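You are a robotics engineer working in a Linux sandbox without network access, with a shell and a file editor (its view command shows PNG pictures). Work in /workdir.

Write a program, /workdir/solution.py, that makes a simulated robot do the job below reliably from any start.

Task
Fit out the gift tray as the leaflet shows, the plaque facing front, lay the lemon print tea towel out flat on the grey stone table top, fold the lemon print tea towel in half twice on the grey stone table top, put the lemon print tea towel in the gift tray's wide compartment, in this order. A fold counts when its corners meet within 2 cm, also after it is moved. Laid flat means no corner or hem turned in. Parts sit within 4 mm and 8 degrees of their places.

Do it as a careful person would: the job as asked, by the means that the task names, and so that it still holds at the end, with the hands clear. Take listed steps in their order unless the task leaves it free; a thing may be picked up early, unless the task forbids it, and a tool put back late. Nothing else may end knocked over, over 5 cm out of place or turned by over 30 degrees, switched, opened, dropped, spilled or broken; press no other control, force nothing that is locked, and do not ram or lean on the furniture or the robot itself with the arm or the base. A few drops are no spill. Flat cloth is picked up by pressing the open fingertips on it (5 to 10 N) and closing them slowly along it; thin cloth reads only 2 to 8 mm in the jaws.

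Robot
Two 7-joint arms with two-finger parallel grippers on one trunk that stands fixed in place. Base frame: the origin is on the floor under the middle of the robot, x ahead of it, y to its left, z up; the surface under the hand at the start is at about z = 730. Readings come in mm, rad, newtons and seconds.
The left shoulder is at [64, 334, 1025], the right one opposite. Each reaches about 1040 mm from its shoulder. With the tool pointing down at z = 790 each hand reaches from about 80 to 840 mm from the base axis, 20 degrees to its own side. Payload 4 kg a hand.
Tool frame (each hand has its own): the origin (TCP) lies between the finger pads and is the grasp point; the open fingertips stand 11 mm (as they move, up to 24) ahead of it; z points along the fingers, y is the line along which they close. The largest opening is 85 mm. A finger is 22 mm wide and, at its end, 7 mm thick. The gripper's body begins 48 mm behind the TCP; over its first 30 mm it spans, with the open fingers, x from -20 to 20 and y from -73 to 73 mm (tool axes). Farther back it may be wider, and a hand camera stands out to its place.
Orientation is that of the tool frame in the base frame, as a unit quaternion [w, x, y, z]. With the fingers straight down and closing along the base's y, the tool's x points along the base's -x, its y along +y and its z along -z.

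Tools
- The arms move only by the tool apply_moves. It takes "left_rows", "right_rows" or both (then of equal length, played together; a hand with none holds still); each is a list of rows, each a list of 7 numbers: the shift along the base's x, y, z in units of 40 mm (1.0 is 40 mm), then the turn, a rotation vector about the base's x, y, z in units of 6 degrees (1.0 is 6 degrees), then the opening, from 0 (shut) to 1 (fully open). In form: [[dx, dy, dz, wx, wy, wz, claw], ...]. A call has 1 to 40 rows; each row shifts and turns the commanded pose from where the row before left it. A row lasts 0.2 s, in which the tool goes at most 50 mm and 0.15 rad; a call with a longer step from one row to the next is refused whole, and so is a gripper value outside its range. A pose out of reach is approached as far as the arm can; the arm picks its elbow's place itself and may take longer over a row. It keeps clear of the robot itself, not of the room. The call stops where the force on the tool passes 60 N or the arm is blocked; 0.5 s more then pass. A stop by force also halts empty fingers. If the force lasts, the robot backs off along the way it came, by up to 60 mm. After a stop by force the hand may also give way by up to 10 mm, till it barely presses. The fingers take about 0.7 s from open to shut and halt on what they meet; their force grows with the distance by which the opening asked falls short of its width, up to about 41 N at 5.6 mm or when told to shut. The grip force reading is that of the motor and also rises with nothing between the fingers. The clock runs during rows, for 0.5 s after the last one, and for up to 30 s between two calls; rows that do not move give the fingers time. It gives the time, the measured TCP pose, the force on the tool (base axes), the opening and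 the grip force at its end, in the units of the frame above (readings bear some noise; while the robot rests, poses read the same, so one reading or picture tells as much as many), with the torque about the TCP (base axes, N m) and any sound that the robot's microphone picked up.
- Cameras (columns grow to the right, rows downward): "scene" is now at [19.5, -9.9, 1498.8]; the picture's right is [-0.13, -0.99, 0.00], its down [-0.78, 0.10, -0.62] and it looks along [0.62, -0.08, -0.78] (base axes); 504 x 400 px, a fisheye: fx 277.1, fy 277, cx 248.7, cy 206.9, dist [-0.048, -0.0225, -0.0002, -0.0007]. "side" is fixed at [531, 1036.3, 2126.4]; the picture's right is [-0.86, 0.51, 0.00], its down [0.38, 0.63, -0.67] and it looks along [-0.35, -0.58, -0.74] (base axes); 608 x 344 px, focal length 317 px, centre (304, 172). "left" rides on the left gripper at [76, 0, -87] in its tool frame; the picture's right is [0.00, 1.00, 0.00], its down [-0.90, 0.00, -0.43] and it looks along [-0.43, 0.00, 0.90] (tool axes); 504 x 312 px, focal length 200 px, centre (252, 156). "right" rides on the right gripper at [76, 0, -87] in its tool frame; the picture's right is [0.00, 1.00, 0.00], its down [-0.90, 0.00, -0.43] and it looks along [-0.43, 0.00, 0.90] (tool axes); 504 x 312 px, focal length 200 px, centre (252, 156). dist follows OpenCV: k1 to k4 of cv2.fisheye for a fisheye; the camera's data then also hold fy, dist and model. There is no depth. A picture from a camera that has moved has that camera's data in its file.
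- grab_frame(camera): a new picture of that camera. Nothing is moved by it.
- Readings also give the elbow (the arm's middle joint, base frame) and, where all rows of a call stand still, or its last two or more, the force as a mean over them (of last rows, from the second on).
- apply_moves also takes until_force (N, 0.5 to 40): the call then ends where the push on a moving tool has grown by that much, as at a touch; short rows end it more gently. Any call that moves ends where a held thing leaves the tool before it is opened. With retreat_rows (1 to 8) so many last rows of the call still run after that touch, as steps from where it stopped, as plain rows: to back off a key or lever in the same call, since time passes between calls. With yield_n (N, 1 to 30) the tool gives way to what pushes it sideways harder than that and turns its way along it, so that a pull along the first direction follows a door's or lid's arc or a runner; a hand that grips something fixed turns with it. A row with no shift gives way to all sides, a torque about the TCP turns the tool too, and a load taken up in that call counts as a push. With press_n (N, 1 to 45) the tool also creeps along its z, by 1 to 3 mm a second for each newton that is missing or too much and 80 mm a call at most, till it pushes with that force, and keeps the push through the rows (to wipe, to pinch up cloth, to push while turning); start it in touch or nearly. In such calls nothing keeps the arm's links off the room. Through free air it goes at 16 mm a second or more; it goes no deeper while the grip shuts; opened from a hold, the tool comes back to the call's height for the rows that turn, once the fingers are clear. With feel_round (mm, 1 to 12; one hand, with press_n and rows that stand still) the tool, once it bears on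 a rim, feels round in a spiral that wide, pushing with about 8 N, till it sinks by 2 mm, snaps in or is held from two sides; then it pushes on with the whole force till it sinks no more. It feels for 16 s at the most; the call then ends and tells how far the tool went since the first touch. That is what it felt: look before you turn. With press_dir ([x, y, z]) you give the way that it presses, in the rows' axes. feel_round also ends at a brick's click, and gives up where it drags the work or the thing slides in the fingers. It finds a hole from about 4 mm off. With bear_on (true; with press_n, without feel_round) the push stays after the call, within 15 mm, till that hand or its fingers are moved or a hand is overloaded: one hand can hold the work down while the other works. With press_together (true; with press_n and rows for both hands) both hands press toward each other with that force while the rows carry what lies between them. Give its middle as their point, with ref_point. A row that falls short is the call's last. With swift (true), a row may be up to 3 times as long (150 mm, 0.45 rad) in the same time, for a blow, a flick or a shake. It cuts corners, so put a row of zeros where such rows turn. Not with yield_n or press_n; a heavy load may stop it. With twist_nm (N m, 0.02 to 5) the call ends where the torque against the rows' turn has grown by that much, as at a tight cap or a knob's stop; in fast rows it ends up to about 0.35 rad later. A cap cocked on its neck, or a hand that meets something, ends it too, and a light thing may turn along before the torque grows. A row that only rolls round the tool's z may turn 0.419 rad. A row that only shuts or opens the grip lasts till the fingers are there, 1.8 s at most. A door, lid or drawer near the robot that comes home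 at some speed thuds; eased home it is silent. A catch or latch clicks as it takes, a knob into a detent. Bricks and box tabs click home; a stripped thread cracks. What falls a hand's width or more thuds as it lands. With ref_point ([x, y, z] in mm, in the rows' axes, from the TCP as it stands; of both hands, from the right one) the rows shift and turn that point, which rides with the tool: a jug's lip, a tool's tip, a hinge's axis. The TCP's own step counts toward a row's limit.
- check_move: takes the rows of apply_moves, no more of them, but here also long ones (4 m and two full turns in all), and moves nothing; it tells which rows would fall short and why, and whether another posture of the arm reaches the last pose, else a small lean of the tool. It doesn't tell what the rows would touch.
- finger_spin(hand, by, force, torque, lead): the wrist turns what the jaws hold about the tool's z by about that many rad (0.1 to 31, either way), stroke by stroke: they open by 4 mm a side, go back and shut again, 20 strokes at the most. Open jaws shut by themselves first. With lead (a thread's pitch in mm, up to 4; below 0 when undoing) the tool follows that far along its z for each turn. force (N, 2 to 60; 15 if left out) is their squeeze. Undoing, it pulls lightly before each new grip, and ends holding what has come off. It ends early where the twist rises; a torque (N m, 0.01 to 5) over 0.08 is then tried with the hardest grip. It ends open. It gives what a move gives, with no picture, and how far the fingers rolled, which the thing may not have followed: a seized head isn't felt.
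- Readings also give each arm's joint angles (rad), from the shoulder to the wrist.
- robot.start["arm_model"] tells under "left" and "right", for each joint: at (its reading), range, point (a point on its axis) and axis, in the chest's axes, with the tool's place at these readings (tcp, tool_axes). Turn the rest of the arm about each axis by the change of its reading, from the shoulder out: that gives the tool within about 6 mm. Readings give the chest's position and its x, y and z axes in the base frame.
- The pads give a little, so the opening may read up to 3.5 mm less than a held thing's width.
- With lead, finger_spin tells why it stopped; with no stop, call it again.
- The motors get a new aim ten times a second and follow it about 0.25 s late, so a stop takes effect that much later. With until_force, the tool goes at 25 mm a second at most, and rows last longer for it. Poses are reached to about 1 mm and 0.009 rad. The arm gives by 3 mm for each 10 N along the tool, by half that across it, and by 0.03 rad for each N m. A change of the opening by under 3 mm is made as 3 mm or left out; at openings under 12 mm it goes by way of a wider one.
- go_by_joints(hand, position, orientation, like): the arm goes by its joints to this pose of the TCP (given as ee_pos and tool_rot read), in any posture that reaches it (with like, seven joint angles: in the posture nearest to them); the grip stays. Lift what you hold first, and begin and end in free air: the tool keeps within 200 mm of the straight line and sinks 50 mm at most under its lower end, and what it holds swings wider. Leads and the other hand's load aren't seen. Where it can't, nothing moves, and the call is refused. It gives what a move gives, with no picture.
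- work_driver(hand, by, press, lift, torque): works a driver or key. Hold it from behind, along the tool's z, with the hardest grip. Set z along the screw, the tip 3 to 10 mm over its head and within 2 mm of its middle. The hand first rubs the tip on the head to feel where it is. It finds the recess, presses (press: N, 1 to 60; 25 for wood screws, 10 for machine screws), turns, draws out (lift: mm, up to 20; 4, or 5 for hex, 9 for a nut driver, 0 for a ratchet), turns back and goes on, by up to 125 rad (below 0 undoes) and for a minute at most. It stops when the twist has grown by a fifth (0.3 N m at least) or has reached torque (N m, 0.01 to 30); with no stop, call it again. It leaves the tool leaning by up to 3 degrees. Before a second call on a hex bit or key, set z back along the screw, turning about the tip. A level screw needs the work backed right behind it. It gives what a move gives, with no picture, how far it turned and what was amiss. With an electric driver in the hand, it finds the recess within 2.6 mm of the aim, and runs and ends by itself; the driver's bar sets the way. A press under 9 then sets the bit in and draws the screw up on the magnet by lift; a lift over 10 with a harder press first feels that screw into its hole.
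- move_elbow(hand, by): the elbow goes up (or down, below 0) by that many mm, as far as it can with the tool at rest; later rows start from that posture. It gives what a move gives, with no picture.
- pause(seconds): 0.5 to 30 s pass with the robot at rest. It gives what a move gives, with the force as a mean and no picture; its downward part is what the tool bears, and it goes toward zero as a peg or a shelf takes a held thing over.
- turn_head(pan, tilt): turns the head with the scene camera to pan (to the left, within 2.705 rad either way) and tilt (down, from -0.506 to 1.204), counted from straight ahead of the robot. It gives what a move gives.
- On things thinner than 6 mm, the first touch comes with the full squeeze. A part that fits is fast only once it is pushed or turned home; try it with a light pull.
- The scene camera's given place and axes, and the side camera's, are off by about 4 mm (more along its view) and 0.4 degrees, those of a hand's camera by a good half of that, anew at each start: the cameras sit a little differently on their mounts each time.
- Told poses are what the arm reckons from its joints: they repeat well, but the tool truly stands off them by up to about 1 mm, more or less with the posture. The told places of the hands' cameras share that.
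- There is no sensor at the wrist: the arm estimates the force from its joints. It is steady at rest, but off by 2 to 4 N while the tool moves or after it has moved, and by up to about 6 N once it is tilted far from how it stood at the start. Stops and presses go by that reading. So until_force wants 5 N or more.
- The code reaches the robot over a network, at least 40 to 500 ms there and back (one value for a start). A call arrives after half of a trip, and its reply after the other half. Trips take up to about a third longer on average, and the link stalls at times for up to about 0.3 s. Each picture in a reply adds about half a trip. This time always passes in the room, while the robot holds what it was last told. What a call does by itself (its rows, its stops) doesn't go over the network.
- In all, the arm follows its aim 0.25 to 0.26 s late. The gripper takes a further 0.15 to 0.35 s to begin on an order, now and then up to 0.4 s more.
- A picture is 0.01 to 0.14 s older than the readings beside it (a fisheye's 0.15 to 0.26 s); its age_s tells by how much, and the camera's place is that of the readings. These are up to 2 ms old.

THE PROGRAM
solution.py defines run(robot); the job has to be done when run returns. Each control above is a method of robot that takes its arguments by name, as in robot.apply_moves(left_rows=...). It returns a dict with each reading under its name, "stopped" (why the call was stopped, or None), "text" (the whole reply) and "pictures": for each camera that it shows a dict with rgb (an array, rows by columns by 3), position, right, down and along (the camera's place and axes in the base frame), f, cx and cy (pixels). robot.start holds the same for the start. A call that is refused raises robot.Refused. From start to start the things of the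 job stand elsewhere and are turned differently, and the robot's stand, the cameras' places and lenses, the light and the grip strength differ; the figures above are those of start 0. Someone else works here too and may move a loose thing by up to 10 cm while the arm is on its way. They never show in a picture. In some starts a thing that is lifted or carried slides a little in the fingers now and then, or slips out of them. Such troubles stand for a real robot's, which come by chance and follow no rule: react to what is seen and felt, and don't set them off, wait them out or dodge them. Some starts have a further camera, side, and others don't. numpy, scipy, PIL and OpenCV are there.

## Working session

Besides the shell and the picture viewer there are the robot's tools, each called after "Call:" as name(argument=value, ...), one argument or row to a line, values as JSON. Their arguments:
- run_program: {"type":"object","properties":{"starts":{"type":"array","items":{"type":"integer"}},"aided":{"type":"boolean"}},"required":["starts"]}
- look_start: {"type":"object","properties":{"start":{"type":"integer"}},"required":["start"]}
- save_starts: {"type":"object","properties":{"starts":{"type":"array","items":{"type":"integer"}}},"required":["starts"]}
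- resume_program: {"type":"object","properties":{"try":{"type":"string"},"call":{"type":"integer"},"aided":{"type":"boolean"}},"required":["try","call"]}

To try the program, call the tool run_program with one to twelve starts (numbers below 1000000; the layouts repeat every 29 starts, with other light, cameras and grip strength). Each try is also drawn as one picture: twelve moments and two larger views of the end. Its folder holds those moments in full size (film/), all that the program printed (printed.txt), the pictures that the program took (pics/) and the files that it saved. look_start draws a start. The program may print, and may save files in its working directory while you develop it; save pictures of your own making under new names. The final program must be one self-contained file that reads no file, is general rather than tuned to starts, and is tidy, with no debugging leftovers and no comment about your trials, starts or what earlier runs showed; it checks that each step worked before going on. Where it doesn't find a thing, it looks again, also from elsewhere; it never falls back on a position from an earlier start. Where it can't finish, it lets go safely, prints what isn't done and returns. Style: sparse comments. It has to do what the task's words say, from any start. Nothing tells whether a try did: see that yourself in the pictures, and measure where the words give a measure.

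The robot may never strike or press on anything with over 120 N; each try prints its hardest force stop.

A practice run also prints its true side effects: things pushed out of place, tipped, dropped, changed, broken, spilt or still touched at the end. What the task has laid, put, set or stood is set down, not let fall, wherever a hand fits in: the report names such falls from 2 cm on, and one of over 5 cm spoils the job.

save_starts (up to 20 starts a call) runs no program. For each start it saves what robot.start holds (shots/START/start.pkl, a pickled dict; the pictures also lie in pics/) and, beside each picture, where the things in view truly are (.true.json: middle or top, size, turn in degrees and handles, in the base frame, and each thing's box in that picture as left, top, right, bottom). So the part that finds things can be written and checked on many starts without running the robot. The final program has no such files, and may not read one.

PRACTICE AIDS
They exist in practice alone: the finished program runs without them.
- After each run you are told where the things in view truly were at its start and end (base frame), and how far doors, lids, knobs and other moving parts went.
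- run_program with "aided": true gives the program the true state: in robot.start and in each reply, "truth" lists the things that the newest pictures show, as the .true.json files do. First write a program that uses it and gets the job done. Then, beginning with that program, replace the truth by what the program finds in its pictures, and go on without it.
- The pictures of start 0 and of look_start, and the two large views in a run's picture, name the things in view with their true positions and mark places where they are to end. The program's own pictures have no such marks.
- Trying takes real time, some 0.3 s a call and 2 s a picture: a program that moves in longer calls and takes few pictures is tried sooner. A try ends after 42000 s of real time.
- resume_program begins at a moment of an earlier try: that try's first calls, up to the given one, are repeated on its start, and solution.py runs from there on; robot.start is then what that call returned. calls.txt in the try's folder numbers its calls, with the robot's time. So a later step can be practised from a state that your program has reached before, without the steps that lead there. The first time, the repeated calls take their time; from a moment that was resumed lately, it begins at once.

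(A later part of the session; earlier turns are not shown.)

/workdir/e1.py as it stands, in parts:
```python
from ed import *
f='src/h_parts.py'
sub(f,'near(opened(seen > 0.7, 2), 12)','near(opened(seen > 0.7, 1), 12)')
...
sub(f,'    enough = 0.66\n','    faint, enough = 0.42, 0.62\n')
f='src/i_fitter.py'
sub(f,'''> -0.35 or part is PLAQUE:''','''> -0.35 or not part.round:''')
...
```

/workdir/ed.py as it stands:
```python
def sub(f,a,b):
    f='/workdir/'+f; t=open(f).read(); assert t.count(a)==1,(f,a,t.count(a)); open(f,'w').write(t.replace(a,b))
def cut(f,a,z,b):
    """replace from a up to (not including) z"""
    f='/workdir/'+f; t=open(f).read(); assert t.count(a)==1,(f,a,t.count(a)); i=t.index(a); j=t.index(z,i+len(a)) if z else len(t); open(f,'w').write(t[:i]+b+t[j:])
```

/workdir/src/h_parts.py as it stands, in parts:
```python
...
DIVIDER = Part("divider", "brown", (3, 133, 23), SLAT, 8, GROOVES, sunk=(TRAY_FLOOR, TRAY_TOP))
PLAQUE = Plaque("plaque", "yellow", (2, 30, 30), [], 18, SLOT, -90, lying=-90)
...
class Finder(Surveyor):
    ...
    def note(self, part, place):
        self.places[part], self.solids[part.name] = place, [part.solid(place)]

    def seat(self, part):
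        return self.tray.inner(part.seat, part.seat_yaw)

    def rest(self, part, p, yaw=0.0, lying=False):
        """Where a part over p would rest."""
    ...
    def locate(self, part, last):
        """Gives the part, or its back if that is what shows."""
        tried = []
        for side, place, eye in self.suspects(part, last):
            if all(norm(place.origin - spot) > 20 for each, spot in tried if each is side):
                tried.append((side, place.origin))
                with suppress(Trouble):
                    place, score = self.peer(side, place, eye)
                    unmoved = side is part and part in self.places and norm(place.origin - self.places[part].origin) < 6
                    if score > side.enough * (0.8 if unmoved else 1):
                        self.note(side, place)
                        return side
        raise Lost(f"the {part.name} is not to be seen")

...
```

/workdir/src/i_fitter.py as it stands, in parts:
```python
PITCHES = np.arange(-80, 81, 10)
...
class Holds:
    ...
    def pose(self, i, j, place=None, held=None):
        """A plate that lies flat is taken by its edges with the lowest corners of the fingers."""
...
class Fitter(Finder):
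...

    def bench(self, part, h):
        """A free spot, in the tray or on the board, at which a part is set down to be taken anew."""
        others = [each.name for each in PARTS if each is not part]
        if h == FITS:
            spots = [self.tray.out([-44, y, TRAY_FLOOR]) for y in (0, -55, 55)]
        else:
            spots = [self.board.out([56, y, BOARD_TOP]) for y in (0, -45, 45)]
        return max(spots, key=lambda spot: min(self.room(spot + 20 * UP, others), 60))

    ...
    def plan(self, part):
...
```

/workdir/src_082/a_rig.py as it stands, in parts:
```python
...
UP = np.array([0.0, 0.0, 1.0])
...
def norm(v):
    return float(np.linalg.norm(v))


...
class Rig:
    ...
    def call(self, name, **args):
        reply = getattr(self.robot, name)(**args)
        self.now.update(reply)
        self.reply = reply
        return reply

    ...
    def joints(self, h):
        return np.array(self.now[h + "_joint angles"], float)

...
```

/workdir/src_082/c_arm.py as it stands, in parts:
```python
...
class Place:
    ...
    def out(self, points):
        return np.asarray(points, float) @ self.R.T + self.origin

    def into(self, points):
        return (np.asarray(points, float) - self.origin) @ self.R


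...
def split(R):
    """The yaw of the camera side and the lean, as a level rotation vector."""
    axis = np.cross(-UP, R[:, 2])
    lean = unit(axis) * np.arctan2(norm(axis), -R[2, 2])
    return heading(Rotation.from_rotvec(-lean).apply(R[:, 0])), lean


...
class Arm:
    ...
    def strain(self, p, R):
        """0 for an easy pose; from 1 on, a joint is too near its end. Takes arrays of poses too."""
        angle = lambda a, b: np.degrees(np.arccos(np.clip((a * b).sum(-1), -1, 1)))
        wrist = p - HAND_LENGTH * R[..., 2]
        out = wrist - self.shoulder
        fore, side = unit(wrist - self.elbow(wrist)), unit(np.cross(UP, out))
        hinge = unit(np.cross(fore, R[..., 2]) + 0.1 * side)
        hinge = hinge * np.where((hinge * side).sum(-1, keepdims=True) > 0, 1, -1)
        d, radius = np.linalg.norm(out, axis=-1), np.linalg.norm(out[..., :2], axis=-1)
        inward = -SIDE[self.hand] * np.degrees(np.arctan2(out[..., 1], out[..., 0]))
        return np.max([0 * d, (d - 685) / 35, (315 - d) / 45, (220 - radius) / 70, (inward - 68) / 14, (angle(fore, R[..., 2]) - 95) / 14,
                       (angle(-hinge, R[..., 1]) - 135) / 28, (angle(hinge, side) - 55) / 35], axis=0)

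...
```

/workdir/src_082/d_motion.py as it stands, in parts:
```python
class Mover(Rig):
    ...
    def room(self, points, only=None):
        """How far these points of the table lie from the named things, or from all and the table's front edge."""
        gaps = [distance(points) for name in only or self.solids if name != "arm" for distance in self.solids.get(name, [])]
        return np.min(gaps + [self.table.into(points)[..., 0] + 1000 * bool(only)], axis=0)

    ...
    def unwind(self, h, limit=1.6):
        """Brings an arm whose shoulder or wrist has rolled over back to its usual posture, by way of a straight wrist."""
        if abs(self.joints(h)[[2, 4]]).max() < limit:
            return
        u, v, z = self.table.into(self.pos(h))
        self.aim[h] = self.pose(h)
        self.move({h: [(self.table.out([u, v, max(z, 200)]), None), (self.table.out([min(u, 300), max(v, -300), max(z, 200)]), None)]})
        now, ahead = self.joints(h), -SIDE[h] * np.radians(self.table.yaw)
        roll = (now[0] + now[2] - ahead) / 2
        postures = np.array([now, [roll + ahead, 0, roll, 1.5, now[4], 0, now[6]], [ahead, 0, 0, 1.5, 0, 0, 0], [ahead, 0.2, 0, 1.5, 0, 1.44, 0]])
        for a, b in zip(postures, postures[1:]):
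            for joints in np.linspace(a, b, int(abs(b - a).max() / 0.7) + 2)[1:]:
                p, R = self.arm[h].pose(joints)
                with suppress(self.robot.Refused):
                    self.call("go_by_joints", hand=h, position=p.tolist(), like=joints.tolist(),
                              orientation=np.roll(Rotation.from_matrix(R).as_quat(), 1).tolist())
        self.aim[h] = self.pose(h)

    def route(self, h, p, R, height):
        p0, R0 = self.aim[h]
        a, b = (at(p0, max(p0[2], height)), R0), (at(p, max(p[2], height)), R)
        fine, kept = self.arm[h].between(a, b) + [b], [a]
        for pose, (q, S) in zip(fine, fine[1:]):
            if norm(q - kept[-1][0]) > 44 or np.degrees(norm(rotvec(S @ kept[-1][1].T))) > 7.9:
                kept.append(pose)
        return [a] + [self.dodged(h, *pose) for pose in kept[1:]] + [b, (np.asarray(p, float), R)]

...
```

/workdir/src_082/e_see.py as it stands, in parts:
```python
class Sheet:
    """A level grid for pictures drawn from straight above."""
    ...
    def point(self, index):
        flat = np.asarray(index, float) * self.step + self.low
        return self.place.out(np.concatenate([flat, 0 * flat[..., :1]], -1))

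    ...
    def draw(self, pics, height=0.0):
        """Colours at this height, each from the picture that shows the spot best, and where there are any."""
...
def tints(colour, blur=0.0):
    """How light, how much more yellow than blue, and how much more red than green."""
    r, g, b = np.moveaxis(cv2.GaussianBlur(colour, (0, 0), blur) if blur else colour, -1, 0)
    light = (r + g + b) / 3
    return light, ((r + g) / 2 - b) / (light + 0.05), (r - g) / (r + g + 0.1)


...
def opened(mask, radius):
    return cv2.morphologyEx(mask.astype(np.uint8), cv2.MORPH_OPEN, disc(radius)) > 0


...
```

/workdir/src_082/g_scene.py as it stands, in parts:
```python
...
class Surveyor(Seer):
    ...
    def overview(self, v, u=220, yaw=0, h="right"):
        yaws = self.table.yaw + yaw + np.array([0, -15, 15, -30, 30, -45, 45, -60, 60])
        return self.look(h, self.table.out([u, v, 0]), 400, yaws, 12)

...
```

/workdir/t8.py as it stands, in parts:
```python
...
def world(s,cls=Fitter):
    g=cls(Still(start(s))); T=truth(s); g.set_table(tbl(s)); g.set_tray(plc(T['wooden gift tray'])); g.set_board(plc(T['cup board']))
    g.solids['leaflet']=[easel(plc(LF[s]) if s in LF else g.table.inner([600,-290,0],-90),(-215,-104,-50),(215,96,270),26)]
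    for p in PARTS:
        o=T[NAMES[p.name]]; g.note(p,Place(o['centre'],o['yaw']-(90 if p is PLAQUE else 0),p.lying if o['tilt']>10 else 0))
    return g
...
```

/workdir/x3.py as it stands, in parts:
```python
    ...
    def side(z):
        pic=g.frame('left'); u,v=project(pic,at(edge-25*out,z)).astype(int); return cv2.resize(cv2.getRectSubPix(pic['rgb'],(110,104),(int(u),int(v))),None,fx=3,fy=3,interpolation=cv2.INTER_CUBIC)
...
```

```bash
cd /workdir && sed -n 56,150p src/u_towel.py; sed -n 60,139p src/e_see.py
```

```text
    def wait(self, h):
        """Holds a hand up beside the bed, over the table."""
        spot = self.bed.out([60, SIDE[h] * 340, 300])
        self.travel(h, *self.holding(h, spot, self.arm[h].azimuth(spot)), self.floor() + 200, JAW)

    def cloth_in(self, pics, anywhere=False):
        sheet = Sheet(self.table, (-40, -340), (620, 640), 1.5)
        allowed = (self.room(sheet.points + 2 * UP) > 0) | (self.table.into(sheet.points)[..., 0] < 1) | anywhere
        return Cloth(sheet, *sheet.draw([unburnt(pic) for pic in pics], 3), allowed)

    def cloth_seen(self, h, target, distance, yaws, whole=True):
        """Looks at the towel from above; from further places too if the whole is wanted and some is not clear."""
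        pics, cloth = [], None
        for attempt in range(4):
            pics.append(self.look(h, target, distance, yaws))
            try:
                cloth = self.cloth_in(pics)
            except Trouble:
                target = self.bed.out([0, 220 * (-1) ** attempt, 0])
                continue
            rim = near(cloth.mask, 4) & (cloth.depth < 6)
            hidden = rim & (~cloth.seen | (cloth.sheet.glare(cloth.colour) > 1.17) & (attempt == 0))
            if hidden.sum() < 25 or not whole:
                break
            target = self.bed.into(cloth.sheet.points[blobs(hidden)[0]].mean(0))
            target = self.bed.out(np.clip(target, [-110, -220, 0], [210, 160, 0]))
        if cloth is None:
            raise Trouble("the towel is not found")
        return cloth

    def view_bed(self, target=None, distance=440.0):
        self.withdraw()
        self.wait("left")
        return self.cloth_seen("right", self.bed.origin if target is None else target, distance, self.bed.yaw + np.array([0, -15, 15]))

    def holding(self, h, tip, yaw, lean=UPRIGHT, level=False):
        """The pose with the fingertips at a point; level keeps both tips equally high."""
        R = joined(yaw, lean)
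        p, R = self.arm[h].eased(tip, R, TIP, R[:, 1] if level else None, 50 if level else 76)
        if not level and tip[2] < self.floor() + 12:
            even = self.holding(h, tip, yaw, R[:, 1] * (R[:, 1] @ lean), True)
            if self.arm[h].strain(*even) < 0.8 and even[1][2, 0] > -0.5:
                return even
        low = p[2] + TIP * R[2, 2] - 11 * abs(R[2, 0]) - 7 * abs(R[2, 1]) - self.floor()
        return p + max(0, -low) * UP, R

    def tip(self, h):
        p, R = self.aim[h]
        return p + TIP * R[:, 2]

    def yaw(self, h):
        return split(self.aim[h][1])[0]

    def pinch_cost(self, h, tip, yaw, opening=PINCH):
        p, R = self.holding(h, at(tip, self.floor()), yaw, level=True)
        if R[2, 0] < -0.5:
            return np.inf, (p, R)
        return self.cost(h, p, R, opening, room=15) + 3 * (1 + R[2, 2]), (p, R)

    def aside(self, h, p, R):
        """A pose above this one and off to the hand's own side, clear of the other arm."""
        tip = at(p + TIP * R[:, 2], self.floor() + 110) + [0, 110 * SIDE[h], 0]
        return self.dodged(h, *self.holding(h, tip, split(R)[0]))

    def approach(self, poses, opening, gap=20.0):
        crowded = len(poses) == 2 and self.apart(poses) < 140 and max(norm(self.pos(h) - p) for h, (p, _) in poses.items()) > 70
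        for h, (p, R) in poses.items():
            stop = self.aside(h, p, R) if crowded else (p + gap * UP, R)
            self.travel(h, *stop, self.floor() + 130 * (norm(self.pos(h) - p) > 70), opening)
            self.raise_elbow(h, 25 if crowded else 60)
        if crowded and self.move({h: [(p + z * UP, R) for z in (90, gap)] for h, (p, R) in poses.items()}):
            raise Trouble("the hands do not get to the towel together")

    def withdraw(self):
        if self.apart(self.aim) < 140:
            self.move({h: [self.aside(h, *self.aim[h])] for h in HANDS})

    def stand_on(self, poses, opening):
        self.approach(poses, opening, 28)
        for h, (p, _) in poses.items():
            self.touch(h, p - 14 * UP)

    def pinch(self, poses, opening):
        self.stand_on(poses, opening)
        self.gather(poses, opening)

    def gather(self, poses, opening):
        """Shuts the fingers along the cloth; folds that spring out of them do not matter."""
        for attempt in range(3):
            with suppress(Slipped):
                return self.play({h: [(at(p, self.aim[h][0][2]), R, claw) for claw in closing(opening)] for h, (p, R) in poses.items()},
                                 press_n=8, press_dir=DOWN)
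            opening = min(map(self.width, poses))


def grey_of(rgb):
    """The commonest nearly grey colour among these pixels."""
    rgb = rgb[(rgb.min(-1) > 40) & (rgb.max(-1) < 250)].astype(float)
    cast = np.log(rgb[:, [0, 2]] / rgb[:, [1]])
    middle = np.zeros(2)
    for radius in (0.22, 0.12, 0.07, 0.05):
        near = np.linalg.norm(cast - middle, axis=1) < radius
        if near.sum() < 50:
            return np.full(3, 150.0)
        middle = np.median(cast[near], 0)
    return np.median(rgb[near], 0)


def tints(colour, blur=0.0):
    """How light, how much more yellow than blue, and how much more red than green."""
    r, g, b = np.moveaxis(cv2.GaussianBlur(colour, (0, 0), blur) if blur else colour, -1, 0)
    light = (r + g + b) / 3
    return light, ((r + g) / 2 - b) / (light + 0.05), (r - g) / (r + g + 0.1)


def disc(radius):
    r = max(int(round(radius)), 1)
    return cv2.getStructuringElement(cv2.MORPH_ELLIPSE, (2 * r + 1, 2 * r + 1))


def opened(mask, radius):
    return cv2.morphologyEx(mask.astype(np.uint8), cv2.MORPH_OPEN, disc(radius)) > 0


def closed(mask, radius):
    return cv2.morphologyEx(mask.astype(np.uint8), cv2.MORPH_CLOSE, disc(radius)) > 0


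def near(mask, pixels_off):
    return cv2.distanceTransform((~mask).astype(np.uint8), cv2.DIST_L2, 5) <= pixels_off


def blobs(mask, least=1):
    """The connected parts of a mask, the largest first."""
    labels, _ = ndimage.label(mask)
    sizes = np.bincount(labels.ravel())[1:]
    return [labels == i + 1 for i in np.argsort(-sizes)[:25] if sizes[i] >= least]


class Seer(Mover):
    """Adds to each picture its colours relative to the table's grey, and what the arms leave free."""

    def __init__(self, robot):
        super().__init__(robot)
        self.grey = {}

    def prepared(self, camera, pic):
        pic = dict(pic)
        for key in ("position", "right", "down", "along"):
            pic[key] = np.array(pic[key], float)
        points, radii = [], []
        for h in HANDS:
            (p, R), hand = self.pose(h), hand_balls(self.width(h))
            hand = hand[(hand[:, 2] > -90) | (h != camera)]
            points.append(hand[:, :3] @ R.T + p)
            radii.append(hand[:, 3] + (2 if h == camera else 8))
            if h != camera:
                joints = [p - HAND_LENGTH * R[:, 2], self.now[h + "_elbow"], self.arm[h].shoulder]
                points += [np.linspace(a, b, 12) for a, b in zip(joints, joints[1:])]
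                radii.append(np.full(24, 58.0))
        pic["free"] = free_of(pic, np.vstack(points), np.concatenate(radii))
        spots = on_level(pic, pixels(pic)[::3, ::3], self.floor())
        bare = (box(self.table, (20, -570, -5), (600, 570, 5))(spots) < 0) & (self.room(spots + UP) > 20)
        rgb = pic["rgb"][::3, ::3][bare & (pic["free"][::3, ::3] > 0)]
        if camera not in self.grey:
            self.grey[camera] = grey_of(rgb)
        colour = rgb / self.grey[camera]
        grey = colour[np.ptp(colour, axis=1) < 0.07 * colour[:, 1], 1]
        level = np.median(grey) if len(grey) > 500 else 1.0
        pic["colour"] = (pic["rgb"] / self.grey[camera] / level).astype(np.float32)
        return pic

    def frame(self, camera):
        return self.prepared(camera, super().frame(camera))
```

```bash
cd /workdir && sed -n 50,162p src/a_rig.py; cat x31.py; cat build.py; cat ed.py
```

```text
def direction(yaw):
    return np.array([np.cos(np.radians(yaw)), np.sin(np.radians(yaw)), 0.0])


def at(p, z):
    return np.array([p[0], p[1], z], float)


def turn(axis, degrees):
    return Rotation.from_rotvec(unit(axis) * np.radians(degrees)).as_matrix()


def rotvec(R):
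    return Rotation.from_matrix(R).as_rotvec()


def tool(yaw, pitch=0.0, roll=0.0):
    """Fingers down, camera side toward yaw; pitch swings the fingertips toward the camera side."""
    down = np.diag([1.0, -1.0, -1.0])
    return turn(UP, yaw) @ turn([0, 1, 0], -pitch) @ turn([1, 0, 0], roll) @ down


class Rig:
    """The robot, with its newest readings and the poses that were last commanded."""

    def __init__(self, robot):
        self.robot = robot
        self.now = dict(robot.start)
        self.aim = {h: self.pose(h) for h in HANDS}
        self.claw = {h: float(np.clip(self.width(h) / JAW, 0, 1)) for h in HANDS}

    def call(self, name, **args):
        reply = getattr(self.robot, name)(**args)
        self.now.update(reply)
        self.reply = reply
        return reply

    def pos(self, h):
        return np.array(self.now[h + "_ee_pos"], float)

    def rot(self, h):
        w, x, y, z = self.now[h + "_tool_rot"]
        return Rotation.from_quat([x, y, z, w]).as_matrix()

    def pose(self, h):
        return self.pos(h), self.rot(h)

    def width(self, h):
        return float(self.now[h + "_gripper_width"])

    def force(self, h):
        return np.array(self.now[h + "_contact_force"], float)

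    def joints(self, h):
        return np.array(self.now[h + "_joint angles"], float)

    def play(self, tracks, **options):
        """Plays equally long lists of (position, rotation, claw), one entry a row."""
        n = len(next(iter(tracks.values())))
        for i in range(0, n, 40):
            rows = {}
            for h, track in tracks.items():
                p0, R0 = self.aim[h]
                rows[h + "_rows"] = []
                for p, R, claw in track[i:i + 40]:
                    row = [*((p - p0) / 40), *(np.degrees(rotvec(R @ R0.T)) / 6), np.clip(claw, 0, 1)]
                    rows[h + "_rows"].append([round(float(v), 5) for v in row])
                    p0, R0 = p, R
                self.aim[h], self.claw[h] = (p0, R0), claw
            reply = self.call("apply_moves", **rows, **options)
            stopped, short = reply["stopped"], "out of reach" in reply["text"]
            if short and not all(self.there(h, *self.aim[h], 10, 5) for h in tracks):
                stopped = stopped or "out of reach"
            if stopped or short or "press_n" in options:
                for h in tracks:
                    self.aim[h] = self.pose(h)
            if stopped and "left the tool" in stopped:
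                raise Slipped("a thing slips out of the fingers")
            if stopped:
                return stopped
        return None

    def move(self, goals, step=45.0, swing=8.0, **options):
        """Moves one or both hands through equally many waypoints (position, rotation[, claw])."""
        tracks = {h: [] for h in goals}
        last = {h: (*self.aim[h], self.claw[h]) for h in goals}
        for k in range(len(next(iter(goals.values())))):
            legs, n = {}, 1
            for h, way in goals.items():
                p0, R0, c0 = last[h]
                p = p0 if way[k][0] is None else np.asarray(way[k][0], float)
                R = R0 if way[k][1] is None else way[k][1]
                c = way[k][2] if len(way[k]) > 2 else c0
                w = rotvec(R @ R0.T)
                n = max(n, int(np.ceil(norm(p - p0) / step)), int(np.ceil(np.degrees(norm(w)) / swing)))
                legs[h], last[h] = (p0, R0, p, w, c), (p, R, c)
            for h, (p0, R0, p, w, c) in legs.items():
                for t in np.arange(1, n + 1) / n:
                    tracks[h].append((p0 + t * (p - p0), Rotation.from_rotvec(t * w).as_matrix() @ R0, c))
        return self.play(tracks, **options)

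    def go(self, h, p=None, R=None, claw=None, **options):
        return self.move({h: [(p, R, self.claw[h] if claw is None else claw)]}, **options)

    def grip(self, hands, opening, rows=1, **options):
        hands = [hands] if isinstance(hands, str) else hands
        return self.play({h: [(*self.aim[h], c) for c in np.linspace(self.claw[h], opening / JAW, rows + 1)[1:]]
                          for h in hands}, **options)

    def frame(self, camera):
        return self.call("grab_frame", camera=camera)["pictures"][camera]
@guarded
def run(robot):
    g=Y(robot)
    try:
        g.fit_out(); P('TOWEL'); g.clear_bed(); g.towel=1
    except Trouble as e:
        P('TOWEL'); P('TRAY FAILED',e,'c=%d'%len(LOG)); return
    try: g.pack_towel(); P('STOWED c=%d r=%.0f'%(len(LOG),time.time()-T0))
    except (Trouble,Late) as e:
        P('FAILED',repr(e)); return
    try: g.tidy(); P('DONE c=%d r=%.0f'%(len(LOG),time.time()-T0))
    except Trouble as e: P('TIDY FAILED',e)
    g.gaze(g.tray.origin); P('END gap',gaps(g)[-1],I(plc(thing(g,'wooden gift')).into(cor(g))))
"""build.py EXP [RUN CALL]: solution.py from src + dev wrappers; embeds the state of RUN at CALL for a resume"""
import sys,glob,pickle,base64
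txt=''.join(open(f).read() for f in sorted(glob.glob('src/[a-y]_*.py')))
state=None
if len(sys.argv)>2:
    from t8 import *
    run,call=sys.argv[2],int(sys.argv[3]); s=int(run.split('start')[1].split('_')[0]); Lg=pickle.load(open(f'runs/{run}/log.pkl','rb'))[:call]
    state=next((e[2]['state'] for e in Lg[::-1] if 'state' in e[2]),None)
    if state is None:
        g=world(s%29); f=lambda p:(p.origin.tolist(),p.yaw); _,F=replay(run,Seer); o=[o for o in F if o[0]=='right'][-4]; prep(g,o)
        state=dict(table=f(g.table),tray=f(g.tray),board=f(g.board),leaflet=f(plc(LF[s%29])),mount=[0]*6,grey={'right':g.grey['right'].tolist()})
    st=start(s%29); state['start']={k:st[k] for k in ('arm_model','chest position','left_joint angles','right_joint angles')}; state['s']=s
txt+='\nSTATE=%r\n'%(state,)
open('solution.py','w').write(txt+''.join(open(f).read() for f in ('exp_head.py','exp_tray.py','exp_towel.py',sys.argv[1])))
def sub(f,a,b):
    f='/workdir/'+f; t=open(f).read(); assert t.count(a)==1,(f,a,t.count(a)); open(f,'w').write(t.replace(a,b))
def cut(f,a,z,b):
    """replace from a up to (not including) z"""
    f='/workdir/'+f; t=open(f).read(); assert t.count(a)==1,(f,a,t.count(a)); i=t.index(a); j=t.index(z,i+len(a)) if z else len(t); open(f,'w').write(t[:i]+b+t[j:])
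```

```bash
cd /workdir && cp -r src src_083 && python3 - <<'E'
from ed import *
sub('src/c_arm.py',"(220 - radius) / 70, (inward - 68) / 14, (angle(fore, R[..., 2]) - 95) / 14,\n                       (angle","(220 - radius) / 70, (abs(inward + 16) - 84) / 14,\n                       (angle(fore, R[..., 2]) - 95) / 14, (angle")
cut('src/d_motion.py',"        for a, b in zip(postures, postures[1:]):","    def route",'''        for joints in np.vstack([np.linspace(a, b, int(abs(b - a).max() / 0.7) + 2)[1:] for a, b in zip(postures, postures[1:])]):
            p, R = self.arm[h].pose(joints)
            orientation = np.roll(Rotation.from_matrix(R).as_quat(), 1).tolist()
            with suppress(self.robot.Refused):
                if self.call("go_by_joints", hand=h, position=p.tolist(), orientation=orientation, like=joints.tolist())["stopped"]:
                    break
        self.aim[h] = self.pose(h)

''')
sub('src/h_parts.py',"            if all(norm(place.origin - spot) > 20 for each, spot in tried if each is side):","            if self.table.into(place.origin)[0] > 15 and all(norm(place.origin - spot) > 20 for each, spot in tried if each is side):")
sub('src/h_parts.py',"                    if score > side.enough * (0.8 if unmoved else 1):","                    if score > side.enough * (0.8 if unmoved else 1) and self.table.into(place.origin)[0] > 15:")
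cut('src/i_fitter.py',"    def bench(self, part, h):","        others = [each",'''    def bare_spot(self):
        """The middle of the widest bare patch of the table in front of the robot."""
        sheet = Sheet(self.table, (60, -200), (520, 320), 5)
        colour, seen = sheet.draw([self.overview(60, 260)], 0)
        bare = seen & ~opened(abs(tints(colour)[1]) > 0.1, 1) & (self.room(sheet.points + UP) > 0)
        return sheet.point(np.unravel_index(ndimage.distance_transform_edt(np.pad(bare, 1))[1:-1, 1:-1].argmax(), bare.shape))

    def bench(self, part, h):
        """A free spot at which a part is set down to be taken anew; a fallen plaque needs the most room."""
        if part is PLAQUE and self.places[part].tilt > 45:
            return self.bare_spot()
''')
E
cat > t73.py <<'E'
from t8 import *
rng=np.random.default_rng(0)
import sys
spot=eval(sys.argv[1]); n=ok=0; out=[]
for s in range(0,29,2):
    g=world(s); g.note(DIVIDER,g.seat(DIVIDER)); g.bare_spot=lambda: g.table.out([*spot,0])
    for where in (g.table.out([320,150,0]),g.tray.out([-50,20,0])):
        g.note(PLAQUE,g.rest(PLAQUE,where,rng.uniform(0,360),True)); t=''
        for k in range(4):
            try: c,f=g.plan(PLAQUE)
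            except Trouble: t+='NONE'; break
            t+='%s%.0f@%d%s>'%('L' if c.hand=='left' else '',c.cost,PITCHES[c.pitch],'ly' if c.target.place.tilt>1 else ''); g.note(PLAQUE,c.target.place)
            if f: break
        out.append('%d:%s'%(s,t))
print(spot,' '.join(out))
E
head -12 lib.py; (time timeout 280 python3 t73.py "(380,150)") 2>&1 | grep -v '^$' & timeout 280 python3 t73.py "(180,200)"; wait
```

```text
import glob,json,pickle,os,sys
exec(''.join(open(f).read() for f in sorted(glob.glob('/workdir/src/[a-y]_*.py'))))
from mont import mont
from truth import truth,start
def loadpic(f):
    p=json.load(open(f[:-4]+'.json'))
    p={k:(np.array(v,float) if isinstance(v,list) else v) for k,v in p.items()}
    p['rgb']=cv2.imread(f)[...,::-1].copy()
    return p
def lastrun(k=-1): return sorted(glob.glob('/workdir/runs/*'),key=lambda f:int(os.path.basename(f).split('_')[0]))[k]
def ortho(pic,c,half,res,z):
    a=np.arange(-half,half,res)
(380, 150) 0:13@60ly>7@40>0@0> 0:NONE 2:L9@-40>0@-20> 2:7@-50>0@-20> 4:7@-40>0@20> 4:7@-40>0@20> 6:L9@50>0@0> 6:7@40>0@0> 8:L13@70ly>7@-40>0@-10> 8:13@-70ly>7@-40>0@-10> 10:13@-70ly>12@-40>6@-10> 10:13@-50>6@-10> 12:7@-40>0@10> 12:7@-40>0@10> 14:7@-50>0@0> 14:12@-50>0@0> 16:7@-40>0@0> 16:13@70ly>7@-40>0@0> 18:7@40>0@0> 18:13@60ly>7@-40>0@0> 20:8@-50>0@0> 20:7@-50>0@0> 22:7@40>0@-20> 22:7@40>0@-20> 24:8@50>0@-20> 24:13@70ly>7@40>0@-20> 26:L9@-40>0@-20> 26:8@-50>0@-20> 28:L9@40>0@-10> 28:7@40>0@-10>
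real	1m38.538s
user	1m38.095s
sys	0m0.076s
(180, 200) 0:13@60ly>7@40>0@0> 0:NONE 2:L9@-40>0@-20> 2:7@-50>0@-20> 4:7@-40>0@20> 4:7@-40>0@20> 6:L9@-50>0@0> 6:7@40>0@0> 8:L13@70ly>7@-40>0@0> 8:13@-70ly>7@-40>0@0> 10:13@-70ly>12@40>6@-10> 10:13@-50>6@-10> 12:7@-40>0@10> 12:7@-40>0@10> 14:7@-50>0@0> 14:12@-50>0@0> 16:7@-40>0@0> 16:13@70ly>7@40>0@0> 18:7@40>0@0> 18:13@60ly>7@40>0@0> 20:8@-50>0@10> 20:7@-50>0@10> 22:7@-40>0@-20> 22:7@-40>0@-20> 24:8@-50>0@-20> 24:13@70ly>7@40>0@-20> 26:L9@-40>0@-20> 26:8@-50>0@-20> 28:L9@-40>0@0> 28:7@40>0@0>
```

```bash
cd /workdir && cat t70.py; cat tw.sh; for s in 194 203 200; do echo "== $s"; sed -n '/TOWEL/,$p' runs/082_start$s/out.txt | cut -c1-120 | tail -32; done
```

```text
"""t70.py RUN start:call... : top view with outline, squared corners, true corners"""
from lib import *
ims=[];labs=[]
for a in sys.argv[2:]:
    s,c=a.split(':'); run=f'{sys.argv[1]}_start{s}'
    V=[towel_view(run,int(k)) for k in c.split('+')]; g,pic,C=V[-1]
    cl=g.cloth_in([v[1] for v in V]); m=cl.middle; half=215;res=1.15
    im=ortho(V[0][1],m,half,res,733)
    px=lambda p:(int((m[1]-p[1])/res+half/res),int((m[0]-p[0])/res+half/res))
    for p in cl.outline: cv2.circle(im,px(p),1,(0,0,255),-1)
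    for p in cl.squared(): cv2.circle(im,px(p),4,(0,160,0),2)
    for p in C: cv2.circle(im,px(p),3,(255,0,255),1)
    ims.append(im);labs.append(a)
cv2.imwrite('v/b.png',mont(ims,min(4,len(ims)),labs))
# tw.sh RUN [starts]: towel part of the logs, compact
r=$1; shift
for d in $( [ $# -gt 0 ] && for s in $@; do echo runs/${r}_start$s; done || ls -d runs/${r}_start* ); do echo -n "== ${d##*start} "; sed -n "/^${FROM:-TOWEL}/,\$p" $d/out.txt | sed '/^S[0-9]/s/\[\[.*\]\]//; s/ c=.* r=[0-9]*//; s/ 8[45]\.[0-9] 8[45]\.[0-9]//; s/^\(S[0-9]*\)r a=/\1 /; s/\(hem=[0-9.]*\|n=[0-3]\) [01]\.[0-9]*$/\1/; s/ hem=1.00//; s/ cost [-0-9.]*//; s/ left / /; s/ swing [-0-9]*//; s/\/[0-9]*//g; s/, /,/g; s/lay flap /f/; s/ span / /; s/ yaw / /; s/\.0\([],]\)/\1/g; s/put_down \(Trouble\|Slipped\): \(the\|a\)/PD/' | cut -c1-150 | grep -v '^  !\|^TOWEL\|stretched\|^   pinch\|^   carried\|^  File\|^    [a-z~^ ]' | tr '\n' '|' | sed 's/  */ /g'; echo; done
== 194
   curl2 4.9 true [1,-2,1] c=402
   curl1 14.7 true [30,0,1] c=405
   crimp -> [28,3,1]
   curl1 27.9 true [39,4,1] c=416
   crimp -> [34,8,1]
   curl1 30.1 true [45,7,1] c=429
   crimp -> [25,9,1]
   curl1 29.8 true [44,6,1] c=441
   curl3 1.2 true [1,1,1] c=450
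   curl0 -1.0 true [-2,3,1] c=453
S14r a=1.02 n=3 c=458 t=1025 r=3743 [[29, 66, 1], [13, 488, 1], [285, 550, 1], [335, 109, 1]] 0.99 85.3 84.8
   lay flap 54 cost -4.3 span 415 yaw 0 swing -6
   pinch right 3.2/6 left 2.8/7
S15r a=0.76 n=2 c=474 t=1076 r=3989 [[143, 71, 1], [178, 500, 1], [392, 517, 1], [382, 94, 1]] 0.76 85.3 85.3
   lay flap 55 cost -2.2 span 421 yaw 0 swing 2
   pinch right 4.3/31 left 4.8/10
S16r a=0.58 n=3 c=491 t=1132 r=4354 [[192, 83, 1], [253, 510, 1], [393, 525, 1], [389, 85, 1]] 0.58 85.3 84.8
   lay flap 60 cost -2.0 span 422 yaw -180 swing 6
   pinch right 3.2/5 left 3.2/5
S17r a=0.77 n=4 [229, 450, 215, 457] [5, 2, 3, 5] hem=1.00 c=508 t=1188 r=4664 [[70, 78, 16], [70, 502, 1], [288, 535, 1
   smooth 95 217
S18r a=0.98 n=3 c=524 t=1221 r=4759 [[69, 74, 1], [40, 498, 1], [328, 537, 1], [337, 86, 1]] 0.96 85.3 85.3
   lay flap 55 cost -4.2 span 419 yaw 0 swing -1
   pinch right 2.8/8 left 3.2/5
S19r a=0.76 n=4 [206, 456, 214, 451] [4, 0, 6, 6] hem=1.00 c=540 t=1272 r=4976 [[167, 65, 1], [174, 498, 1], [390, 523, 
   smooth 106 217
S20r a=0.96 n=3 c=558 t=1308 r=5068 [[134, 71, 1], [145, 494, 1], [402, 521, 1], [415, 80, 1]] 0.94 84.8 85.3
   lay flap 60 cost -4.0 span 264 yaw -90 swing 1
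   pinch right 2.8/10 left 3.2/6
   stretched [2.8, 2.8] 277 
S21r a=0.86 n=2 c=581 t=1372 r=5349 [[60, 87, 1], [59, 447, 1], [353, 477, 1], [363, 98, 1]] 0.84 85.3 85.3
FAILED Late()
== 203
   shear -6
   pinch right 2.9/17 left 2.9/16
S9r a=0.49 n=2 c=339 t=828 r=3367 [[174, 117, 1], [173, 124, 3], [72, 423, 2], [76, 418, 1]] 0.49 85.1 85.1
FOLD1 [192,316,231,323] 0.94 [-1,11] [0,-1] gap [7,7] c=339
X f2 the corners of the fold do not meet
S10r a=0.49 n=2 c=342 t=832 r=3376 [[174, 117, 1], [173, 124, 3], [72, 423, 2], [76, 418, 1]] 0.49 85.1 85.1
   lay flap 54 cost -4.3 span 287 yaw -90 swing 72
   pinch right 3.5/10 left 2.9/9
S11r a=0.42 n=2 c=358 t=888 r=3681 [[382, 149, 1], [359, 126, 1], [47, 124, 1], [274, 341, 1]] 0.42 85.1 85.1
   lay flap 56 cost -1.9 span 208 yaw 90 swing 67
   pinch right 4.0/38 left 2.9/14
   stretched [2.9, 4.0] 233 taut
S12r a=0.44 n=2 c=379 t=947 r=4023 [[342, 546, 1], [347, 545, 1], [313, 284, 1], [81, 525, 1]] 0.44 85.1 84.8
   loosen
   pinch left 3.2/39
S13r a=0.32 n=1 c=392 t=990 r=4233 [[207, 594, 1], [208, 602, 1], [262, 360, 1], [177, 406, 11]] 0.32 85.1 84.8
   lay flap 0 cost 9.8 span 227 yaw 90 swing 79
   pinch right 2.4/39 left 2.4/38
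   stretched [2.4, 2.4] 256 taut
S14r a=0.94 n=2 c=412 t=1050 r=4604 [[26, 148, 1], [47, 592, 1], [310, 524, 1], [327, 179, 1]] 0.91 85.1 85.1
   lay flap 55 cost -1.8 span 280 yaw -90 swing -1
   pinch right 2.4/10 left 2.9/13
S15r a=0.88 n=3 c=433 t=1115 r=4886 [[54, 125, 1], [30, 513, 1], [342, 539, 1], [325, 180, 1]] 0.87 85.1 85.1
   lay flap 54 cost -4.3 span 356 yaw -180 swing -3
   pinch right 2.9/6 left 3.2/6
   stretched [3.2, 2.9] 413 
S16r a=0.76 n=3 c=449 t=1171 r=5137 [[48, 129, 1], [42, 560, 1], [291, 576, 1], [269, 158, 1]] 0.75 85.1 84.8
   lay flap 56 cost -4.2 span 212 yaw 90 swing -1
   pinch right 2.9/8 left 2.9/6
   stretched [2.9, 2.9] 277 
S17r a=0.90 n=3 c=470 t=1235 r=5449 [[95, 141, 1], [51, 566, 1], [356, 561, 2], [382, 206, 1]] 0.88 85.1 85.1
FAILED Late()
== 200
   lay flap 63 cost -3.4 span 361 yaw -180 swing 21
   pinch right 3.3/4 left 2.7/6
   stretched [2.7, 3.3] 413 
S8r a=0.52 n=2 c=330 t=872 r=3618 [[309, 212, 8], [103, 534, 8], [234, 522, 5], [61, 132, 1]] 0.51 84.9 84.9
   lay flap 0 cost 4.8 span 306 yaw 90 swing -104
   pinch right 2.7/6 left 2.4/3
  ! 338 ['stopped in row 5 (left hand): the held thing left the tool; the commanded pose is now the measured one']
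   PD a thing slips out of the fingers
S9r a=0.47 n=2 c=344 t=921 r=3817 [[317, 176, 2], [135, 528, 6], [257, 525, 1], [109, 123, 1]] 0.46 85.2 85.2
   loosen
   pinch right 3.3/6
S10r a=0.42 n=1 c=356 t=963 r=4020 [[225, 87, 3], [180, 470, 20], [138, 551, 4], [89, 324, 30]] 0.42 85.2 85.2
   lay flap 0 cost 9.9 span 391 yaw 0 swing -16
   pinch right 3.9/22 left 3.6/22
   stretched [3.3, 3.9] 413 
S11r a=0.44 n=1 c=371 t=1014 r=4305 [[402, 84, 11], [351, 466, 3], [317, 596, 10], [322, 291, 1]] 0.43 85.2 85.2
   lay flap 0 cost 9.7 span 427 yaw 0 swing -4
  ! 377 ['stopped in row 3 (right hand): the held thing left the tool; the commanded pose is now the measured one']
  ! 378 ['stopped in row 6 (right hand): the held thing left the tool; the commanded pose is now the measured one']
   pinch right 8.1/9 left 9.3/17
S12r a=0.61 n=0 c=389 t=1086 r=4783 [[373, 137, 1], [320, 532, 1], [354, 657, 12], [156, 296, 1]] 0.6 85.2 85.2
   lay flap 0 cost 10.4 span 443 yaw 0 swing 6
   pinch right 3.3/6 left 3.3/6
S13r a=0.60 n=1 c=403 t=1139 r=5036 [[410, 101, 1], [300, 482, 1], [343, 621, 1], [192, 238, 1]] 0.6 85.2 85.2
   lay flap 73 cost -1.1 span 398 yaw -180 swing 26
   pinch right 3.6/4 left 3.3/22
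   stretched [3.3, 2.7] 413 
S14r a=0.59 n=1 c=419 t=1198 r=5321 [[259, 123, 1], [209, 541, 25], [83, 574, 1], [83, 160, 2]] 0.58 85.2 84.9
   loosen
   pinch right 3.3/6
S15r a=0.36 n=0 c=432 t=1243 r=5533 [[202, 84, 1], [174, 496, 41], [130, 434, 1], [182, 349, 3]] 0.36 85.2 85.2
FAILED Late()
```

```bash
cd /workdir && cat > t74.py <<'E'
import glob,re,sys
import numpy as np
rows=[]
for f in sorted(glob.glob('runs/0[6-8]*_start*/out.txt')):
    T=open(f).read().split('\n'); prev=None; lay=None
    for l in T:
        m=re.match(r'S(\d+)r a=([\d.]+) n=(\d).* c=(\d+)',l)
        if m:
            a,n=float(m[2]),int(m[3])
            if lay and prev: rows.append((f.split('/')[1],int(m[4]),prev,lay,(a,n)))
            prev=(a,n); lay=None
        m=re.match(r'\s+lay flap (\d+) cost ([-\d.]+) span (\d+) yaw (-?\d+) swing (-?\d+)',l)
        if m: lay=tuple(map(float,m.groups()))
        if 'PD' in l or 'put_down' in l: lay=None
for name,sel in (('hem narrow',lambda l:l[0]>0 and abs(l[3])==90),('hem yaw0',lambda l:l[0]>0 and l[3]==0),('hem yaw180',lambda l:l[0]>0 and abs(l[3])==180),('tip narrow',lambda l:l[0]==0 and abs(l[3])==90),('tip wide',lambda l:l[0]==0 and abs(l[3])!=90)):
    for lo,hi in ((0,.45),(.45,.55),(.55,.7),(.7,.85),(.85,2)):
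        r=[x for x in rows if sel(x[3]) and lo<=x[2][0]<hi and int(x[0][:3])>=int(sys.argv[1])]
        if r: print(name,lo,len(r),'mean %.2f'%np.mean([x[4][0] for x in r]),'open %d'%sum(x[4][1]==4 and x[4][0]>.6 for x in r),'flat %d'%sum(x[4][1]==4 and x[4][0]>.97 for x in r),' '.join('%d/%d'%(100*x[4][0],x[4][1]) for x in r[-14:]))
E
python3 t74.py 70; python3 t70.py 082 194:458 194:474 194:491 194:508 194:524 194:540 194:558 194:581 203:412 203:433 203:449 203:470
```

```text
hem narrow 0 9 mean 0.43 open 0 flat 0 36/3 44/1 37/0 50/2 33/3 43/3 53/2 50/1 44/2
hem narrow 0.45 12 mean 0.68 open 6 flat 0 38/1 86/4 44/3 88/3 83/4 85/4 48/2 84/4 91/4 41/2 86/4 42/2
hem narrow 0.55 7 mean 0.74 open 1 flat 0 87/3 81/3 53/3 49/2 76/3 85/3 85/4
hem narrow 0.7 13 mean 0.83 open 8 flat 0 69/1 88/4 85/4 85/3 84/4 90/4 78/2 86/4 85/4 64/2 84/4 86/4 90/3
hem narrow 0.85 10 mean 0.86 open 6 flat 0 87/4 85/2 85/4 78/4 87/3 88/4 85/4 86/4 86/2 88/3
hem yaw0 0.45 1 mean 0.77 open 0 flat 0 77/2
hem yaw0 0.55 2 mean 0.79 open 1 flat 0 83/3 76/4
hem yaw0 0.7 4 mean 0.73 open 2 flat 0 81/4 77/3 76/4 57/3
hem yaw0 0.85 7 mean 0.79 open 4 flat 0 85/4 77/4 85/2 75/3 77/4 76/2 76/4
hem yaw180 0.45 3 mean 0.44 open 0 flat 0 52/4 28/1 52/2
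hem yaw180 0.55 7 mean 0.57 open 2 flat 0 64/3 41/1 36/2 77/4 59/1 77/4 48/3
hem yaw180 0.7 8 mean 0.77 open 5 flat 0 81/3 76/4 77/3 84/4 76/4 77/4 77/4 67/2
hem yaw180 0.85 14 mean 0.78 open 11 flat 0 78/3 77/4 76/4 80/4 75/4 77/4 87/4 77/4 76/4 80/2 84/4 77/4 77/4 76/3
tip narrow 0 74 mean 0.47 open 0 flat 0 25/0 61/1 68/1 48/1 67/2 46/1 62/1 64/1 36/0 50/2 94/2 67/2 28/1 25/0
tip narrow 0.45 24 mean 0.59 open 1 flat 0 45/1 48/1 93/4 48/0 56/1 40/0 46/1 66/2 77/2 53/1 40/1 48/0 48/2 48/1
tip narrow 0.55 11 mean 0.71 open 1 flat 0 66/1 59/2 77/4 61/2 79/2 94/2 46/1 90/2 50/2 83/2 73/2
tip narrow 0.7 1 mean 0.73 open 0 flat 0 73/1
tip wide 0 19 mean 0.53 open 1 flat 1 47/2 100/4 49/2 35/1 35/0 54/2 79/3 49/1 45/3 36/1 53/2 44/1 61/0 57/1
tip wide 0.45 9 mean 0.72 open 0 flat 0 80/1 87/3 76/2 82/2 56/2 57/2 85/3 62/1 59/3
tip wide 0.55 9 mean 0.79 open 0 flat 0 88/2 79/2 86/2 91/2 85/2 60/1 87/2 73/1 64/2
tip wide 0.7 2 mean 0.84 open 0 flat 0 86/2 83/1
```

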